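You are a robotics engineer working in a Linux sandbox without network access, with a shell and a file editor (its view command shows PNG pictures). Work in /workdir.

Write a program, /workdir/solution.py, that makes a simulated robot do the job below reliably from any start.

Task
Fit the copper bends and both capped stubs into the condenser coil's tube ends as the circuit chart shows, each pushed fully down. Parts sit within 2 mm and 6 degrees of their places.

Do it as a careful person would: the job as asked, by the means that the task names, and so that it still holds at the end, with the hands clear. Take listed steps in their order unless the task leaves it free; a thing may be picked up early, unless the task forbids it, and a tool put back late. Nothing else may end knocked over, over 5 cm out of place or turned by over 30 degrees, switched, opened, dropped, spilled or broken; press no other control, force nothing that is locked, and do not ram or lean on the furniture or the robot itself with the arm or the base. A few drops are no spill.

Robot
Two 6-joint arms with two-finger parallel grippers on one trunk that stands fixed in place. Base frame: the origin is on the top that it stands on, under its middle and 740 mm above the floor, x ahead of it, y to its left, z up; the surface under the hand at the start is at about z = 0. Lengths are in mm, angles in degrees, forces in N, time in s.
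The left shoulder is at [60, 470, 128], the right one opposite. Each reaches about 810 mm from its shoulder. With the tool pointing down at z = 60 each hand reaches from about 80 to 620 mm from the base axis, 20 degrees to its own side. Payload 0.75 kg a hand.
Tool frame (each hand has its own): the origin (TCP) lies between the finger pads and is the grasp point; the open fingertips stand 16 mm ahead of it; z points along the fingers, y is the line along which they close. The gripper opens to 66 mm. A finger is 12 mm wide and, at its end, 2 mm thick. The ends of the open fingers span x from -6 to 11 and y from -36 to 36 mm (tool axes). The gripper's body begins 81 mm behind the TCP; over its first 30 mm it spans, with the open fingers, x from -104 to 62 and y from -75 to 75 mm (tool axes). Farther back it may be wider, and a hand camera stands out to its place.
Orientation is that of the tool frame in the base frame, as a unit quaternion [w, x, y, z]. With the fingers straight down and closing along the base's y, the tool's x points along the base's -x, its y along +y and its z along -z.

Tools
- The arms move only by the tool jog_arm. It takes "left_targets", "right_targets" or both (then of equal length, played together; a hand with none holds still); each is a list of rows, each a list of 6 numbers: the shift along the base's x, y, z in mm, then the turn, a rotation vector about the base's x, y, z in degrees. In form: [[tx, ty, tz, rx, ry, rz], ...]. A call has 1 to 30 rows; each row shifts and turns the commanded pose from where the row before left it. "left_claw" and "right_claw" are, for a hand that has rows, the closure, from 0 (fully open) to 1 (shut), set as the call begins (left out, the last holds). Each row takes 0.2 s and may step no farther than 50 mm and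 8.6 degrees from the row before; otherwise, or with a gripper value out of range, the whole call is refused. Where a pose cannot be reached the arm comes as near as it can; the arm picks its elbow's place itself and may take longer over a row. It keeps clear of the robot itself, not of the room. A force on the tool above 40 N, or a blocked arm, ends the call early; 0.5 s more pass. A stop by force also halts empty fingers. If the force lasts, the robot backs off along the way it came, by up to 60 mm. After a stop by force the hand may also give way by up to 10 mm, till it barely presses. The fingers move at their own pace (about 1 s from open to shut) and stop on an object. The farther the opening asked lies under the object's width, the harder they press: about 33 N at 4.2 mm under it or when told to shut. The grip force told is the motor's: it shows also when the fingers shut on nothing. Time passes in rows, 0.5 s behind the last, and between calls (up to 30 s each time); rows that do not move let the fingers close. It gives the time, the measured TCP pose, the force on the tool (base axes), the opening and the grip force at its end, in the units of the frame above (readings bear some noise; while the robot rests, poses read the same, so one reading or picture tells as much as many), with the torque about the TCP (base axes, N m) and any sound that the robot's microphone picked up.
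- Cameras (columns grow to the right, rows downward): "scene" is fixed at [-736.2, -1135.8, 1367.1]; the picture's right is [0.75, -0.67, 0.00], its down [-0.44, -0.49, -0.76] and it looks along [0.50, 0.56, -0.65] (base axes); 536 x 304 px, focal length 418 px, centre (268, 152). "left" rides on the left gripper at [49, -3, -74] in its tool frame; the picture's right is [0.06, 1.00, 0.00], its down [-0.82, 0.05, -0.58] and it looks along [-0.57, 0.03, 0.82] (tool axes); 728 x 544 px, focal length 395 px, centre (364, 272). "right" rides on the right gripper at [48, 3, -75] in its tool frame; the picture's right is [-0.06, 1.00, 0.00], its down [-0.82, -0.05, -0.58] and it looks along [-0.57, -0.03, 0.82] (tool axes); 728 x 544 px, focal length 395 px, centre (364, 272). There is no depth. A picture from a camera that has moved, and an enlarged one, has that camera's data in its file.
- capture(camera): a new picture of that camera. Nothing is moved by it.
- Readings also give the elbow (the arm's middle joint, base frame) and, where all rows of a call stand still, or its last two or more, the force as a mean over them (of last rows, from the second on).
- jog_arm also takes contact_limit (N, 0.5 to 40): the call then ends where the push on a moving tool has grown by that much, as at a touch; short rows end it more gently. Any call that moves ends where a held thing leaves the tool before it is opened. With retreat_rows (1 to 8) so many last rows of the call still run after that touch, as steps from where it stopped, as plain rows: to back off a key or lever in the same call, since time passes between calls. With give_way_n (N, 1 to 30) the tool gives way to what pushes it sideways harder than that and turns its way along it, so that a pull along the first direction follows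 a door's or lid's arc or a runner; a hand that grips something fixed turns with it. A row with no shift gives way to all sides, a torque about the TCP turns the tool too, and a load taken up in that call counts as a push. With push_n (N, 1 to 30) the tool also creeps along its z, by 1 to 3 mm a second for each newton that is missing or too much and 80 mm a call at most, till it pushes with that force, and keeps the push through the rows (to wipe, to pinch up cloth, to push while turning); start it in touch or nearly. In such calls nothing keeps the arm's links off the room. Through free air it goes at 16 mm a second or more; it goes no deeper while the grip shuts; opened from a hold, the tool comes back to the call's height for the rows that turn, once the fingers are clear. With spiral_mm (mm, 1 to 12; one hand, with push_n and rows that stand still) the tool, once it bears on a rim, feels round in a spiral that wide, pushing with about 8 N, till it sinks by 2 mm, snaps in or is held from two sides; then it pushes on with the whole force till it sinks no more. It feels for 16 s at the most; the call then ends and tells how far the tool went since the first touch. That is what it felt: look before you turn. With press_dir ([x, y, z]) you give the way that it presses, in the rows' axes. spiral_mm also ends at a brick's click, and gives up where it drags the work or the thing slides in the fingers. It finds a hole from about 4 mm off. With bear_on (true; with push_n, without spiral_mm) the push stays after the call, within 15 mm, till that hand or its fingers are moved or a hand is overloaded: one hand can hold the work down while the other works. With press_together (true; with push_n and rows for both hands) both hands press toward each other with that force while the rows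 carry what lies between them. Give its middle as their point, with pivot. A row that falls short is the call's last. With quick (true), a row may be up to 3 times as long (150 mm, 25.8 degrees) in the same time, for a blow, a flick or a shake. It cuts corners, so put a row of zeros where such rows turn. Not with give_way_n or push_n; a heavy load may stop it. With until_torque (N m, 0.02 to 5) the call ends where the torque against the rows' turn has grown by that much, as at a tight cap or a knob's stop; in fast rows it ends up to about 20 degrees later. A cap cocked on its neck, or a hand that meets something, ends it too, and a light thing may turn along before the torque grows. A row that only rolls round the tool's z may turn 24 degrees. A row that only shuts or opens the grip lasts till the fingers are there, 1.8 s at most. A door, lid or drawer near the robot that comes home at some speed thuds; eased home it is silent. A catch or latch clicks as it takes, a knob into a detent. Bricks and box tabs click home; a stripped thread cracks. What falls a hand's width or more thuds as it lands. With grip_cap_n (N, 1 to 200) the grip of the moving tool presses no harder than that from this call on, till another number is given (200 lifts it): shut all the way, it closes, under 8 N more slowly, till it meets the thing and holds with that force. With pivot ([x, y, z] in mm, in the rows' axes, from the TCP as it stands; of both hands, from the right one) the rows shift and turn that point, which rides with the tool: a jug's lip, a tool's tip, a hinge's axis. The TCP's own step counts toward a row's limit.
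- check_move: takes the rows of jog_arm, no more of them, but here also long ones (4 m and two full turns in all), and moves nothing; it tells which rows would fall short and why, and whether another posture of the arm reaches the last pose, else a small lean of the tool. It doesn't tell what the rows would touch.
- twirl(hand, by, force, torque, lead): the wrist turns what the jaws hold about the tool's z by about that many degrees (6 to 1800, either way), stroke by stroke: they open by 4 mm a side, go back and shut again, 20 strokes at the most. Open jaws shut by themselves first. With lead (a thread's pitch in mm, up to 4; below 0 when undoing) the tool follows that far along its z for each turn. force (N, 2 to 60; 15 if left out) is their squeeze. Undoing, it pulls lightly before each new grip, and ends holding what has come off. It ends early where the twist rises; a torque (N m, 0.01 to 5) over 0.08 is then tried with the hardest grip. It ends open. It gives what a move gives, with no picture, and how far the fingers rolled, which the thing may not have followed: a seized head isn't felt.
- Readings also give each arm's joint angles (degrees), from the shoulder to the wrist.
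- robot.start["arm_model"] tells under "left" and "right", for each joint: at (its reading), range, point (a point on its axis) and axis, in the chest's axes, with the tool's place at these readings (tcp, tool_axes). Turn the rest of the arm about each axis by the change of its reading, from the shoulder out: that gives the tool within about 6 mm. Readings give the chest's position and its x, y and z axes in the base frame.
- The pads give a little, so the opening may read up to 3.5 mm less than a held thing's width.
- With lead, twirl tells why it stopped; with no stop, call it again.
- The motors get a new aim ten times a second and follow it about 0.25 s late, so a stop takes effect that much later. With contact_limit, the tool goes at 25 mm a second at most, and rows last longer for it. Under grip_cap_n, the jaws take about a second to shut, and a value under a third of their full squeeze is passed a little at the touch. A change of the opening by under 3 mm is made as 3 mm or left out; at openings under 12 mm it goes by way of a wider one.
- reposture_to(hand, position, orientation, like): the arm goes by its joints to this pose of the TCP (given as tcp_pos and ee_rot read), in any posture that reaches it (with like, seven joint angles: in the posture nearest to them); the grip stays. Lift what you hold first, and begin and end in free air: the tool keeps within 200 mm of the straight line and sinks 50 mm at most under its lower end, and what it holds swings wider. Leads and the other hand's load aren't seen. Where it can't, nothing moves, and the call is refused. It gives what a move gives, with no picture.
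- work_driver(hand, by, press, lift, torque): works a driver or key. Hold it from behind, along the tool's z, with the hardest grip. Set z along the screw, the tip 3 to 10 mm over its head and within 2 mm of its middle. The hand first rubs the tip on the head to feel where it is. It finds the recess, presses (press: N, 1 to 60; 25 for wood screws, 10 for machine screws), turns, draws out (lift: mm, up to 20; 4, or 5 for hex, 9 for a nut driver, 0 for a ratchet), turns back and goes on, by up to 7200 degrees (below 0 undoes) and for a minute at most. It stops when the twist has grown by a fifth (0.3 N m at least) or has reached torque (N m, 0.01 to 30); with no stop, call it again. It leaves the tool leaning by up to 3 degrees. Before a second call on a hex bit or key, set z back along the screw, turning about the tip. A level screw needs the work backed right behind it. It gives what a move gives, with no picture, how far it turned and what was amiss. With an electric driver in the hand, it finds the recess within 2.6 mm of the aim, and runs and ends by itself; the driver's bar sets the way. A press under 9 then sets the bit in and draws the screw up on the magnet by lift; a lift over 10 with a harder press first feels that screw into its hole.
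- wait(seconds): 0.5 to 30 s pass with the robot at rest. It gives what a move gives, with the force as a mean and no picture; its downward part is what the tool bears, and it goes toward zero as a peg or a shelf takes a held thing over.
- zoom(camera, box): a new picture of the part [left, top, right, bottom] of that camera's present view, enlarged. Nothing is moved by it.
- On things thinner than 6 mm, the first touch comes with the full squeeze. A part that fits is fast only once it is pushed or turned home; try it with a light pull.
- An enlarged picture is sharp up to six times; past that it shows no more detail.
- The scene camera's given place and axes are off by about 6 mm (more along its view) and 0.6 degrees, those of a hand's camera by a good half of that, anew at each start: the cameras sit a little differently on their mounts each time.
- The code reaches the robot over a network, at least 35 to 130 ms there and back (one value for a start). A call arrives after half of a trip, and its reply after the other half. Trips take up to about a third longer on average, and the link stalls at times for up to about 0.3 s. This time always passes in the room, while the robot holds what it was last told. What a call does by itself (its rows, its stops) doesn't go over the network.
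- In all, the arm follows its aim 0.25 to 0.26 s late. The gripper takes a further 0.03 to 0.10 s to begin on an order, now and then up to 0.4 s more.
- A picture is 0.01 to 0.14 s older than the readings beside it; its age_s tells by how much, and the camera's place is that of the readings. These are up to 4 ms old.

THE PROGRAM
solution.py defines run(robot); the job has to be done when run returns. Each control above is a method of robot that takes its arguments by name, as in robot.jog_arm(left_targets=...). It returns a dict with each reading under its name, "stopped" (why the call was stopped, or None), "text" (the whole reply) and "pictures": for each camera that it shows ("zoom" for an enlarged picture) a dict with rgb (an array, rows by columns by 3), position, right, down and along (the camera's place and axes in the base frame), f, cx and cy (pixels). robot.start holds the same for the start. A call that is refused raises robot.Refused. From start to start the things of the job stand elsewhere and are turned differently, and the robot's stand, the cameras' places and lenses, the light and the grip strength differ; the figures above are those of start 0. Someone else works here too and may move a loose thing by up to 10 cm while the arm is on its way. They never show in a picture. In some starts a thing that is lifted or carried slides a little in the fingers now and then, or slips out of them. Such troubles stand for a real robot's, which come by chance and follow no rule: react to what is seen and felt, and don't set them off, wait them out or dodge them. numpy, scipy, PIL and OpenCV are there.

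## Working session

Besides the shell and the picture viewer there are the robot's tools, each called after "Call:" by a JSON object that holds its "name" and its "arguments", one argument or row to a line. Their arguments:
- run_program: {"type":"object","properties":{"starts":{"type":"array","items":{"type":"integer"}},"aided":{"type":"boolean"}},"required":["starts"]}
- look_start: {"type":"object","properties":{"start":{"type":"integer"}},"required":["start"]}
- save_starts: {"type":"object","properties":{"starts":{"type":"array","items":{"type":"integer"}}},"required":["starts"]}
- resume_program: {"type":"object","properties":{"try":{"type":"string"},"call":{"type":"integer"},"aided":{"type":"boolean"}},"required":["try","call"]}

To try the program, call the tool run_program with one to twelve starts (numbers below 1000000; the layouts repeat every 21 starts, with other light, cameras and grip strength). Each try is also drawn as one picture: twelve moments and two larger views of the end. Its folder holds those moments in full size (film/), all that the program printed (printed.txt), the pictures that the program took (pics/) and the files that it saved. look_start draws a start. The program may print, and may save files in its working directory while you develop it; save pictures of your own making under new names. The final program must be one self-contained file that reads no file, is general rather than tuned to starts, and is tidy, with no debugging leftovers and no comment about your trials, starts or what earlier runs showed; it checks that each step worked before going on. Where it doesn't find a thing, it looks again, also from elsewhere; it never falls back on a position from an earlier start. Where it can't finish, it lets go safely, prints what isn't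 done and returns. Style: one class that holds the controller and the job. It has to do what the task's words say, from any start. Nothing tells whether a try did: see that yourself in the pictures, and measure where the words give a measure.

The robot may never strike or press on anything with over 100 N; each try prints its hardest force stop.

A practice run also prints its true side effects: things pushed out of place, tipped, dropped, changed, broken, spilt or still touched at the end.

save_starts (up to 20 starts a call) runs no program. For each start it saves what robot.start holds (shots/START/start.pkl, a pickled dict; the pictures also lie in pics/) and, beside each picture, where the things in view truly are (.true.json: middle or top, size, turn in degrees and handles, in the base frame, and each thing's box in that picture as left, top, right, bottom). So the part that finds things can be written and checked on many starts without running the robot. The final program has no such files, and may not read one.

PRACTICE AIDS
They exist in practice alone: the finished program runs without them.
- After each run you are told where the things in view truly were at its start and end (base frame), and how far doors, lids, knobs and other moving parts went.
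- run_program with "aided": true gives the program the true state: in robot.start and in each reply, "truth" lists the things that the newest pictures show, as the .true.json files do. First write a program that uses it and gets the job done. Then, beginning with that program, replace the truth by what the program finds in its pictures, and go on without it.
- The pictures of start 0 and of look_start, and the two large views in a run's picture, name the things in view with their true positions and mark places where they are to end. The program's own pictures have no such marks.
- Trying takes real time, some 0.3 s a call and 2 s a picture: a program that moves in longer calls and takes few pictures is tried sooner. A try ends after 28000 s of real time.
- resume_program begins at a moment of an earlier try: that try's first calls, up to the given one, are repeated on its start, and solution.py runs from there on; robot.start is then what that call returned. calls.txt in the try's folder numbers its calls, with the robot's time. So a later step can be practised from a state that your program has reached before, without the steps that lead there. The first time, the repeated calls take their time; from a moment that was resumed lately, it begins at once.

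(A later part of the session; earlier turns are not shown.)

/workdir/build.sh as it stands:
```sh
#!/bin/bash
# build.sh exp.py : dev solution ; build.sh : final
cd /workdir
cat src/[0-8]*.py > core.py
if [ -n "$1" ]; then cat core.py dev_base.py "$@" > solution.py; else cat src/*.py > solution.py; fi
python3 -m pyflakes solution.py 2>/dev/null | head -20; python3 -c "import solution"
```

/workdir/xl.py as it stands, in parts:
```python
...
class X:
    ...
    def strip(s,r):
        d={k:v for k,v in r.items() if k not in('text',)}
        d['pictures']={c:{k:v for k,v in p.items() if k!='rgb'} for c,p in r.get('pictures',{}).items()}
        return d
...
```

```bash
cd /workdir; python3 - <<'EOF'
import glob
fs=sorted(glob.glob('src/*.py'))
for f,nxt in zip(fs,fs[1:]+[None]):
    s=open(f).read().strip('\n')
    gap='' if nxt is None else '\n' if open(nxt).read().lstrip('\n').startswith('    ') else '\n\n'
    open(f,'w').write(s+'\n'+gap)
EOF
./build.sh; awk 'length>120' solution.py; wc solution.py; grep -n '#' solution.py; grep -n -E '^class |^def run|open\(|print\(' solution.py; python3 - <<'EOF'
import re
s=open('/workdir/solution.py').read()
for m in re.finditer(r'\n\n\n+    \S|\n\n\n\n',s): print('blank',s[:m.start()].count('\n'))
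L=s.split('\n')
for i,l in enumerate(L):
    if l.startswith('    def ') and L[i-1].strip() and not L[i-1].strip().startswith('@'): print('noblank',i+1,l)
    if l!=l.rstrip(): print('trail',i+1)
names=set(re.findall(r'def (\w+)',s))|set(re.findall(r'\b[A-Z][A-Z_]{2,}\b',s))
for n in names:
    if len(re.findall(r'\b'+n+r'\b',s))<2: print('unused',n)
EOF
```

```text
 1579 10760 85685 solution.py
46:# ---------------------------------------------------------------- poses and kinematics
151:# ---------------------------------------------------------------- pictures and outlines
361:# ---------------------------------------------------------------- the parts
486:# ---------------------------------------------------------------- the circuit chart
522:# ---------------------------------------------------------------- keeping clear
610:# ---------------------------------------------------------------- ways to hold the parts
698:    # ------------------------------------------------------------ readings and calibration
772:    # ------------------------------------------------------------ moving
953:    # ------------------------------------------------------------ looking
1069:    # ------------------------------------------------------------ finding the parts
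1252:    # ------------------------------------------------------------ planning
1347:    # ------------------------------------------------------------ handling
1508:    # ------------------------------------------------------------ the job
677:class CoilFitter:
1563:            print("Not done: the coil wasn't found, so nothing is fitted.")
1565:            print("Not done: the circuit chart couldn't be read, so nothing is fitted.")
1575:                print(f"Not done: the {slot.part.name} at {ends} isn't {'fully down' if slot.filled else 'fitted'}.")
1578:def run(robot):
noblank 490     def colour(at):
unused run
unused MORPH_BLACKHAT
unused RETR_EXTERNAL
unused BORDER_REPLICATE
unused __init__
unused RETR_LIST
```

Call:
{"name": "run_program", "arguments": {
  "starts": [100,101,102,103,104,105,106,107,108,109,110],
  "aided": false
}}

```text
start 100: the program ran to its end; ended at 866 s after 515 calls; force stops 0; side effects: none; picture: runs/020_start100/film.png
truly, at the start (base frame, mm): short copper bend middle [129.0, -236.0, 32.0], turned -108.0 degrees; short copper bend middle [118.0, -160.0, 32.0], turned -139.0 degrees; short copper bend middle [54.0, -72.0, 22.0], turned -83.0 degrees; short copper bend middle [-34.0, 102.0, 22.0], turned 55.0 degrees; short copper bend middle [28.0, 154.0, 22.0], turned 73.0 degrees; short copper bend middle [198.0, -421.0, 22.0], turned 70.0 degrees; short copper bend middle [183.0, -64.0, 6.0], turned 158.0 degrees; short copper bend middle [1.0, -242.0, 22.0], turned 32.0 degrees; tall copper crossover middle [164.0, -308.0, 43.0], turned -90.0 degrees; blue outlet stub middle [116.0, 210.0, 42.0], turned -90.0 degrees; red inlet stub middle [116.0, -310.0, 42.0], turned -90.0 degrees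; leaflet middle [476.0, 416.0, 133.0], turned -71.0 degrees; circuit chart middle [478.0, -505.0, 133.0], turned -106.0 degrees
truly, at the end (base frame, mm): short copper bend middle [297.0, -136.0, 147.0], turned 90.0 degrees; short copper bend middle [280.0, -69.0, 147.0], turned 150.0 degrees; short copper bend middle [263.0, 36.0, 147.0], turned -90.0 degrees; short copper bend middle [297.0, 55.0, 147.0], turned 89.0 degrees; short copper bend middle [280.0, 103.0, 147.0], turned -150.0 degrees; short copper bend middle [280.0, -202.0, 147.0], turned -150.0 degrees; short copper bend middle [280.0, -12.0, 147.0], turned 30.0 degrees; short copper bend middle [264.0, -155.0, 147.0], turned 90.0 degrees; tall copper crossover middle [280.0, -69.0, 158.0], turned -120.0 degrees; blue outlet stub middle [263.0, 131.0, 157.0], turned -75.0 degrees; red inlet stub middle [296.0, -231.0, 157.0], turned -135.0 degrees; leaflet middle [476.0, 416.0, 133.0], turned -71.0 degrees; circuit chart middle [478.0, -505.0, 133.0], turned -106.0 degrees

start 101: the program ran to its end; ended at 872 s after 542 calls; force stops 0; side effects: none; picture: runs/020_start101/film.png
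truly, at the start (base frame, mm): short copper bend middle [216.0, 222.0, 22.0], turned -27.0 degrees; short copper bend middle [212.0, 122.0, 22.0], turned -99.0 degrees; short copper bend middle [62.0, 180.0, 22.0], turned 115.0 degrees; short copper bend middle [22.0, 330.0, 22.0], turned 70.0 degrees; short copper bend middle [74.0, -287.0, 22.0], turned -95.0 degrees; short copper bend middle [163.0, 99.0, 32.0], turned -70.0 degrees; short copper bend middle [176.0, -291.0, 22.0], turned -117.0 degrees; tall copper crossover middle [164.0, -208.0, 43.0], turned -90.0 degrees; blue outlet stub middle [116.0, 310.0, 42.0], turned -90.0 degrees; red inlet stub middle [116.0, -210.0, 42.0], turned -90.0 degrees; circuit chart middle [478.0, -405.0, 133.0], turned -106.0 degrees; leaflet middle [472.0, 540.0, 133.0], turned -70.0 degrees
truly, at the end (base frame, mm): short copper bend middle [264.0, 136.0, 147.0], turned 90.0 degrees; short copper bend middle [280.0, 31.0, 147.0], turned -30.0 degrees; short copper bend middle [280.0, 88.0, 147.0], turned -150.0 degrees; short copper bend middle [280.0, 203.0, 147.0], turned -150.0 degrees; short copper bend middle [264.0, -55.0, 147.0], turned -90.0 degrees; short copper bend middle [297.0, -35.0, 147.0], turned -90.0 degrees; short copper bend middle [296.0, 155.0, 147.0], turned -90.0 degrees; short copper bend middle [280.0, -102.0, 147.0], turned -150.0 degrees; tall copper crossover middle [280.0, 31.0, 158.0], turned -120.0 degrees; blue outlet stub middle [263.0, 231.0, 157.0], turned -71.0 degrees; red inlet stub middle [296.0, -131.0, 157.0], turned 30.0 degrees; circuit chart middle [478.0, -405.0, 133.0], turned -106.0 degrees; leaflet middle [472.0, 540.0, 133.0], turned -70.0 degrees

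start 102: the program ran to its end; ended at 961 s after 569 calls; force stops 0; side effects: none; picture: runs/020_start102/film.png
truly, at the start (base frame, mm): short copper bend middle [44.0, 331.0, 22.0], turned -61.0 degrees; short copper bend middle [159.0, 299.0, 32.0], turned 105.0 degrees; short copper bend middle [217.0, 117.0, 6.0], turned 113.0 degrees; short copper bend middle [228.0, -33.0, 22.0], turned -96.0 degrees; short copper bend middle [71.0, 205.0, 27.0], turned -4.0 degrees; short copper bend middle [132.0, -135.0, 32.0], turned -91.0 degrees; short copper bend middle [244.0, -286.0, 22.0], turned 68.0 degrees; short copper bend middle [92.0, 47.0, 22.0], turned 140.0 degrees; tall copper crossover middle [164.0, -208.0, 43.0], turned -90.0 degrees; blue outlet stub middle [116.0, 310.0, 42.0], turned -90.0 degrees; red inlet stub middle [116.0, -210.0, 42.0], turned -90.0 degrees
truly, at the end (base frame, mm): short copper bend middle [280.0, 203.0, 147.0], turned -150.0 degrees; short copper bend middle [296.0, 155.0, 147.0], turned 90.0 degrees; short copper bend middle [280.0, 88.0, 147.0], turned 30.0 degrees; short copper bend middle [297.0, -35.0, 147.0], turned 90.0 degrees; short copper bend middle [264.0, 135.0, 147.0], turned 90.0 degrees; short copper bend middle [264.0, -55.0, 147.0], turned -90.0 degrees; short copper bend middle [280.0, -102.0, 147.0], turned 30.0 degrees; short copper bend middle [280.0, 31.0, 147.0], turned -30.0 degrees; tall copper crossover middle [280.0, 31.0, 158.0], turned -120.0 degrees; blue outlet stub middle [263.0, 231.0, 157.0], turned 60.0 degrees; red inlet stub middle [296.0, -131.0, 157.0], turned 120.0 degrees; circuit chart middle [474.0, -452.0, 133.0], turned -106.0 degrees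; leaflet middle [478.0, 505.0, 133.0], turned -74.0 degrees

start 103: the program ran to its end; ended at 854 s after 499 calls; force stops 0; side effects: none; picture: runs/020_start103/film.png
truly, at the start (base frame, mm): short copper bend middle [32.0, 234.0, 22.0], turned 92.0 degrees; short copper bend middle [182.0, 409.0, 22.0], turned 6.0 degrees; short copper bend middle [145.0, -7.0, 32.0], turned -46.0 degrees; short copper bend middle [210.0, 68.0, 22.0], turned 101.0 degrees; short copper bend middle [60.0, -230.0, 22.0], turned 43.0 degrees; short copper bend middle [136.0, 101.0, 32.0], turned 83.0 degrees; short copper bend middle [161.0, -333.0, 22.0], turned 155.0 degrees; short copper bend middle [190.0, -119.0, 27.0], turned -42.0 degrees; tall copper crossover middle [164.0, -208.0, 43.0], turned -90.0 degrees; blue outlet stub middle [116.0, 310.0, 42.0], turned -90.0 degrees; red inlet stub middle [116.0, -210.0, 42.0], turned -90.0 degrees; leaflet middle [478.0, 505.0, 133.0], turned -74.0 degrees; circuit chart middle [478.0, -405.0, 133.0], turned -106.0 degrees
truly, at the end (base frame, mm): short copper bend middle [296.0, 155.0, 147.0], turned -90.0 degrees; short copper bend middle [280.0, 203.0, 147.0], turned -150.0 degrees; short copper bend middle [280.0, 31.0, 147.0], turned -30.0 degrees; short copper bend middle [280.0, 88.0, 147.0], turned -150.0 degrees; short copper bend middle [264.0, -55.0, 147.0], turned 90.0 degrees; short copper bend middle [263.0, 136.0, 147.0], turned -90.0 degrees; short copper bend middle [280.0, -102.0, 147.0], turned 30.0 degrees; short copper bend middle [297.0, -36.0, 147.0], turned 90.0 degrees; tall copper crossover middle [280.0, 31.0, 158.0], turned -120.0 degrees; blue outlet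 stub middle [263.0, 231.0, 157.0], turned 62.0 degrees; red inlet stub middle [297.0, -131.0, 157.0], turned 31.0 degrees; circuit chart middle [478.0, -405.0, 133.0], turned -106.0 degrees; leaflet middle [478.0, 505.0, 133.0], turned -74.0 degrees

start 104: the program ran to its end; ended at 1115 s after 617 calls; force stops 0; side effects: none; picture: runs/020_start104/film.png
truly, at the start (base frame, mm): short copper bend middle [53.0, -241.0, 22.0], turned 56.0 degrees; short copper bend middle [78.0, 66.0, 22.0], turned 117.0 degrees; short copper bend middle [161.0, 320.0, 11.0], turned -122.0 degrees; short copper bend middle [112.0, 166.0, 32.0], turned 132.0 degrees; short copper bend middle [38.0, 230.0, 22.0], turned 107.0 degrees; short copper bend middle [225.0, -372.0, 22.0], turned 66.0 degrees; short copper bend middle [207.0, -57.0, 6.0], turned -88.0 degrees; short copper bend middle [225.0, -115.0, 22.0], turned 88.0 degrees; tall copper crossover middle [164.0, -258.0, 43.0], turned -90.0 degrees; blue outlet stub middle [116.0, 260.0, 42.0], turned -90.0 degrees; red inlet stub middle [116.0, -260.0, 42.0], turned -90.0 degrees; leaflet middle [486.0, 455.0, 133.0], turned -75.0 degrees; circuit chart middle [478.0, -484.0, 133.0], turned -105.0 degrees
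truly, at the end (base frame, mm): short copper bend middle [264.0, -105.0, 147.0], turned 90.0 degrees; short copper bend middle [280.0, 38.0, 147.0], turned -150.0 degrees; short copper bend middle [280.0, 153.0, 147.0], turned 30.0 degrees; short copper bend middle [263.0, 86.0, 147.0], turned -90.0 degrees; short copper bend middle [297.0, 105.0, 147.0], turned -90.0 degrees; short copper bend middle [280.0, -152.0, 147.0], turned 30.0 degrees; short copper bend middle [280.0, -19.0, 147.0], turned 150.0 degrees; short copper bend middle [297.0, -85.0, 147.0], turned -90.0 degrees; tall copper crossover middle [280.0, -19.0, 158.0], turned -120.0 degrees; blue outlet stub middle [263.0, 181.0, 157.0], turned 150.0 degrees; red inlet stub middle [296.0, -181.0, 157.0], turned 30.0 degrees; circuit chart middle [478.0, -484.0, 133.0], turned -105.0 degrees; leaflet middle [486.0, 455.0, 133.0], turned -75.0 degrees

start 105: the program ran to its end; ended at 1038 s after 629 calls; force stops 0; side effects: none; picture: runs/020_start105/film.png
truly, at the start (base frame, mm): short copper bend middle [152.0, 355.0, 22.0], turned 57.0 degrees; short copper bend middle [211.0, 45.0, 22.0], turned -99.0 degrees; short copper bend middle [74.0, 57.0, 6.0], turned 90.0 degrees; short copper bend middle [180.0, 257.0, 27.0], turned 151.0 degrees; short copper bend middle [56.0, -235.0, 22.0], turned -97.0 degrees; short copper bend middle [161.0, -90.0, 32.0], turned 101.0 degrees; short copper bend middle [227.0, -34.0, 22.0], turned 82.0 degrees; short copper bend middle [102.0, -136.0, 32.0], turned 103.0 degrees; tall copper crossover middle [164.0, -258.0, 43.0], turned -90.0 degrees; blue outlet stub middle [116.0, 260.0, 42.0], turned -90.0 degrees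; red inlet stub middle [116.0, -260.0, 42.0], turned -90.0 degrees; leaflet middle [459.0, 465.0, 133.0], turned -70.0 degrees; circuit chart middle [470.0, -480.0, 133.0], turned -108.0 degrees
truly, at the end (base frame, mm): short copper bend middle [280.0, 152.0, 147.0], turned -150.0 degrees; short copper bend middle [280.0, 38.0, 147.0], turned 30.0 degrees; short copper bend middle [263.0, 86.0, 147.0], turned -90.0 degrees; short copper bend middle [297.0, 105.0, 147.0], turned 90.0 degrees; short copper bend middle [280.0, -153.0, 147.0], turned -150.0 degrees; short copper bend middle [297.0, -86.0, 147.0], turned 90.0 degrees; short copper bend middle [280.0, -19.0, 147.0], turned 150.0 degrees; short copper bend middle [264.0, -105.0, 147.0], turned 90.0 degrees; tall copper crossover middle [280.0, -19.0, 158.0], turned -120.0 degrees; blue outlet stub middle [263.0, 181.0, 157.0], turned -76.0 degrees; red inlet stub middle [296.0, -181.0, 157.0], turned 29.0 degrees; circuit chart middle [470.0, -480.0, 133.0], turned -108.0 degrees; leaflet middle [459.0, 465.0, 133.0], turned -70.0 degrees

start 106: the program ran to its end; ended at 1182 s after 663 calls; force stops 0; side effects: none; picture: runs/020_start106/film.png
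truly, at the start (base frame, mm): short copper bend middle [217.0, 246.0, 22.0], turned 120.0 degrees; short copper bend middle [233.0, 177.0, 22.0], turned 95.0 degrees; short copper bend middle [127.0, 345.0, 6.0], turned -62.0 degrees; short copper bend middle [-1.0, -304.0, 22.0], turned -33.0 degrees; short copper bend middle [215.0, -29.0, 22.0], turned -58.0 degrees; short copper bend middle [139.0, 76.0, 32.0], turned -105.0 degrees; short copper bend middle [213.0, -96.0, 22.0], turned -37.0 degrees; tall copper crossover middle [164.0, -258.0, 43.0], turned -90.0 degrees; blue outlet stub middle [116.0, 260.0, 42.0], turned -90.0 degrees; red inlet stub middle [116.0, -260.0, 42.0], turned -90.0 degrees; circuit chart middle [481.0, -458.0, 133.0], turned -107.0 degrees
truly, at the end (base frame, mm): short copper bend middle [296.0, 105.0, 147.0], turned 90.0 degrees; short copper bend middle [280.0, 38.0, 147.0], turned 30.0 degrees; short copper bend middle [264.0, 85.0, 147.0], turned 90.0 degrees; short copper bend middle [280.0, 152.0, 147.0], turned 30.0 degrees; short copper bend middle [280.0, -153.0, 147.0], turned -150.0 degrees; short copper bend middle [296.0, -86.0, 147.0], turned 90.0 degrees; short copper bend middle [280.0, -19.0, 147.0], turned -30.0 degrees; short copper bend middle [263.0, -105.0, 147.0], turned -90.0 degrees; tall copper crossover middle [280.0, -19.0, 158.0], turned -121.0 degrees; blue outlet stub middle [263.0, 181.0, 157.0], turned 151.0 degrees; red inlet stub middle [296.0, -181.0, 157.0], turned 30.0 degrees; circuit chart middle [481.0, -458.0, 133.0], turned -107.0 degrees; leaflet middle [478.0, 455.0, 133.0], turned -74.0 degrees

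start 107: the program ran to its end; ended at 849 s after 509 calls; force stops 0; side effects: none; picture: runs/020_start107/film.png
truly, at the start (base frame, mm): short copper bend middle [216.0, 280.0, 22.0], turned 158.0 degrees; short copper bend middle [23.0, 292.0, 22.0], turned 147.0 degrees; short copper bend middle [209.0, 13.0, 22.0], turned -37.0 degrees; short copper bend middle [216.0, 201.0, 22.0], turned -116.0 degrees; short copper bend middle [126.0, 202.0, 32.0], turned -156.0 degrees; short copper bend middle [-36.0, -111.0, 22.0], turned -6.0 degrees; short copper bend middle [166.0, -388.0, 22.0], turned -40.0 degrees; short copper bend middle [104.0, -52.0, 32.0], turned -109.0 degrees; tall copper crossover middle [164.0, -258.0, 43.0], turned -90.0 degrees; blue outlet stub middle [116.0, 260.0, 42.0], turned -90.0 degrees; red inlet stub middle [116.0, -260.0, 42.0], turned -90.0 degrees; circuit chart middle [478.0, -455.0, 133.0], turned -106.0 degrees
truly, at the end (base frame, mm): short copper bend middle [297.0, 105.0, 147.0], turned -90.0 degrees; short copper bend middle [280.0, 152.0, 147.0], turned 30.0 degrees; short copper bend middle [280.0, -19.0, 147.0], turned -30.0 degrees; short copper bend middle [280.0, 38.0, 147.0], turned 30.0 degrees; short copper bend middle [263.0, 86.0, 147.0], turned -90.0 degrees; short copper bend middle [263.0, -105.0, 147.0], turned -90.0 degrees; short copper bend middle [280.0, -153.0, 147.0], turned -150.0 degrees; short copper bend middle [296.0, -86.0, 147.0], turned -90.0 degrees; tall copper crossover middle [280.0, -19.0, 158.0], turned -120.0 degrees; blue outlet stub middle [263.0, 181.0, 157.0], turned -76.0 degrees; red inlet stub middle [296.0, -181.0, 157.0], turned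 165.0 degrees; circuit chart middle [478.0, -455.0, 133.0], turned -106.0 degrees; leaflet middle [473.0, 472.0, 133.0], turned -70.0 degrees

start 108: the program ran to its end; ended at 998 s after 588 calls; force stops 0; side effects: none; picture: runs/020_start108/film.png
truly, at the start (base frame, mm): short copper bend middle [248.0, 395.0, 22.0], turned 2.0 degrees; short copper bend middle [207.0, 3.0, 22.0], turned 177.0 degrees; short copper bend middle [219.0, 91.0, 6.0], turned 23.0 degrees; short copper bend middle [215.0, -215.0, 22.0], turned -50.0 degrees; short copper bend middle [60.0, 98.0, 22.0], turned 179.0 degrees; short copper bend middle [213.0, -387.0, 22.0], turned -144.0 degrees; short copper bend middle [188.0, -129.0, 27.0], turned 63.0 degrees; tall copper crossover middle [164.0, -258.0, 43.0], turned -90.0 degrees; blue outlet stub middle [116.0, 260.0, 42.0], turned -90.0 degrees; red inlet stub middle [116.0, -260.0, 42.0], turned -90.0 degrees; leaflet middle [484.0, 451.0, 133.0], turned -76.0 degrees; circuit chart middle [469.0, -467.0, 133.0], turned -111.0 degrees
truly, at the end (base frame, mm): short copper bend middle [280.0, 153.0, 147.0], turned 30.0 degrees; short copper bend middle [280.0, 38.0, 147.0], turned -150.0 degrees; short copper bend middle [264.0, 86.0, 147.0], turned 90.0 degrees; short copper bend middle [296.0, -86.0, 147.0], turned -90.0 degrees; short copper bend middle [263.0, -105.0, 147.0], turned 90.0 degrees; short copper bend middle [297.0, 105.0, 147.0], turned 90.0 degrees; short copper bend middle [280.0, -153.0, 147.0], turned -150.0 degrees; short copper bend middle [280.0, -19.0, 147.0], turned 150.0 degrees; tall copper crossover middle [280.0, -19.0, 158.0], turned -120.0 degrees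; blue outlet stub middle [263.0, 181.0, 157.0], turned 150.0 degrees; red inlet stub middle [296.0, -181.0, 157.0], turned 29.0 degrees; circuit chart middle [469.0, -467.0, 133.0], turned -111.0 degrees; leaflet middle [484.0, 451.0, 133.0], turned -76.0 degrees

start 109: the program ran to its end; ended at 899 s after 526 calls; force stops 0; side effects: none; picture: runs/020_start109/film.png
truly, at the start (base frame, mm): short copper bend middle [173.0, 338.0, 32.0], turned 56.0 degrees; short copper bend middle [226.0, -89.0, 22.0], turned -112.0 degrees; short copper bend middle [9.0, -111.0, 22.0], turned -130.0 degrees; short copper bend middle [50.0, 177.0, 22.0], turned 48.0 degrees; short copper bend middle [138.0, -85.0, 32.0], turned 107.0 degrees; short copper bend middle [166.0, 195.0, 32.0], turned -31.0 degrees; short copper bend middle [146.0, 261.0, 32.0], turned -92.0 degrees; short copper bend middle [197.0, 84.0, 6.0], turned 58.0 degrees; tall copper crossover middle [164.0, -208.0, 43.0], turned -90.0 degrees; blue outlet stub middle [116.0, 310.0, 42.0], turned -90.0 degrees; red inlet stub middle [116.0, -210.0, 42.0], turned -90.0 degrees; leaflet middle [478.0, 505.0, 133.0], turned -74.0 degrees; circuit chart middle [479.0, -445.0, 133.0], turned -107.0 degrees
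truly, at the end (base frame, mm): short copper bend middle [280.0, 203.0, 147.0], turned 30.0 degrees; short copper bend middle [264.0, -55.0, 147.0], turned -90.0 degrees; short copper bend middle [280.0, -102.0, 147.0], turned -150.0 degrees; short copper bend middle [280.0, 88.0, 147.0], turned -150.0 degrees; short copper bend middle [297.0, -36.0, 147.0], turned 90.0 degrees; short copper bend middle [264.0, 136.0, 147.0], turned 90.0 degrees; short copper bend middle [296.0, 155.0, 147.0], turned 90.0 degrees; short copper bend middle [280.0, 31.0, 147.0], turned -31.0 degrees; tall copper crossover middle [280.0, 31.0, 158.0], turned -120.0 degrees; blue outlet stub middle [263.0, 231.0, 157.0], turned 60.0 degrees; red inlet stub middle [296.0, -131.0, 157.0], turned 120.0 degrees; circuit chart middle [479.0, -445.0, 133.0], turned -107.0 degrees; leaflet middle [478.0, 505.0, 133.0], turned -74.0 degrees

start 110: the program ran to its end; ended at 878 s after 513 calls; force stops 0; side effects: none; picture: runs/020_start110/film.png
truly, at the start (base frame, mm): short copper bend middle [194.0, 277.0, 27.0], turned 15.0 degrees; short copper bend middle [-25.0, 303.0, 22.0], turned 105.0 degrees; short copper bend middle [41.0, -94.0, 22.0], turned 177.0 degrees; short copper bend middle [73.0, 245.0, 27.0], turned 179.0 degrees; short copper bend middle [225.0, 171.0, 22.0], turned 121.0 degrees; short copper bend middle [55.0, -247.0, 22.0], turned -111.0 degrees; tall copper crossover middle [164.0, -208.0, 43.0], turned -90.0 degrees; red inlet stub middle [116.0, -210.0, 42.0], turned -90.0 degrees; leaflet middle [478.0, 505.0, 133.0], turned -74.0 degrees; circuit chart middle [478.0, -405.0, 133.0], turned -106.0 degrees
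truly, at the end (base frame, mm): short copper bend middle [263.0, 136.0, 147.0], turned 90.0 degrees; short copper bend middle [296.0, 155.0, 147.0], turned 90.0 degrees; short copper bend middle [280.0, 203.0, 147.0], turned 30.0 degrees; short copper bend middle [263.0, -54.0, 147.0], turned 90.0 degrees; short copper bend middle [280.0, 88.0, 147.0], turned 30.0 degrees; short copper bend middle [296.0, -36.0, 147.0], turned 90.0 degrees; short copper bend middle [280.0, 31.0, 147.0], turned 150.0 degrees; short copper bend middle [280.0, -103.0, 147.0], turned -150.0 degrees; tall copper crossover middle [280.0, 31.0, 158.0], turned -120.0 degrees; blue outlet stub middle [263.0, 231.0, 157.0], turned 60.0 degrees; red inlet stub middle [296.0, -131.0, 157.0], turned 29.0 degrees; circuit chart middle [478.0, -405.0, 133.0], turned -106.0 degrees; leaflet middle [478.0, 505.0, 133.0], turned -74.0 degrees
```

```bash
cd /workdir; cp solution.py tmp/solution_020.py; ls runs/020_start100 runs/020_start100/film; for d in runs/020_*; do echo "$d printed: $(wc -c < $d/printed.txt)"; done; tail -5 runs/020_start100/calls.txt | cut -c1-250; ls runs/020_start100/pics | tail -5
```

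```text
runs/020_start100:
calls.txt
film
film.png
pics
printed.txt
solution.py

runs/020_start100/film:
00_0s.png
01_46s.png
02_73s.png
03_115s.png
04_152s.png
05_213s.png
06_269s.png
07_381s.png
08_474s.png
09_656s.png
10_770s.png
11_866s.png
runs/020_start100 printed: 0
runs/020_start101 printed: 0
runs/020_start102 printed: 0
runs/020_start103 printed: 0
runs/020_start104 printed: 0
runs/020_start105 printed: 0
runs/020_start106 printed: 0
runs/020_start107 printed: 0
runs/020_start108 printed: 0
runs/020_start109 printed: 0
runs/020_start110 printed: 0
511 853.6 s jog_arm
512 855.2 s jog_arm
513 861.9 s jog_arm
514 863.6 s jog_arm
515 865.6 s jog_arm
542_zoom.png
549_zoom.json
549_zoom.png
553_zoom.json
553_zoom.png
```

View /workdir/runs/020_start106/film.png

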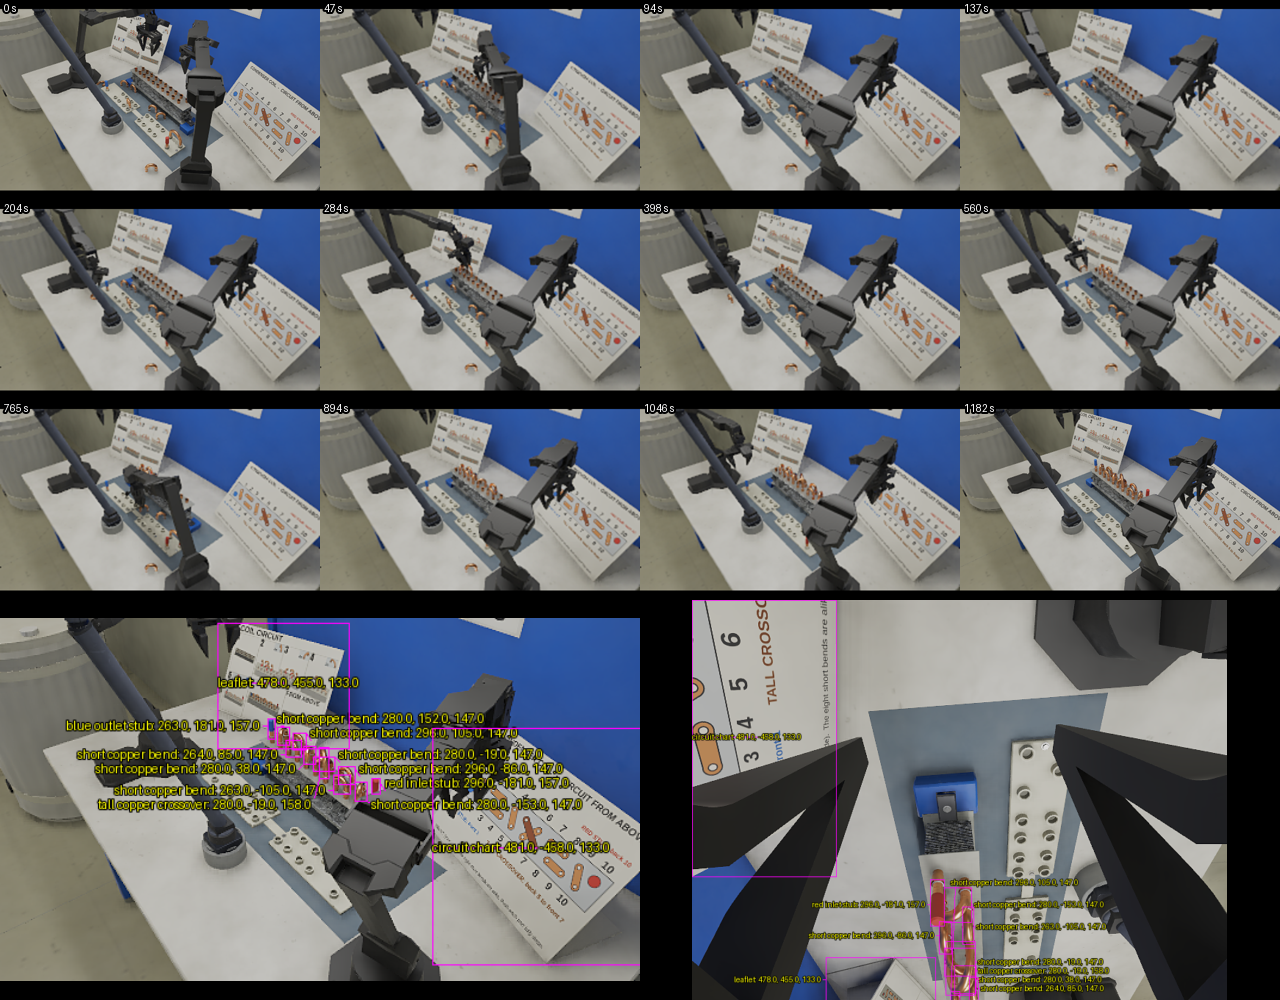

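```bash
cd /workdir; ./build.sh e5.py; echo ok
```

```text
ok
```

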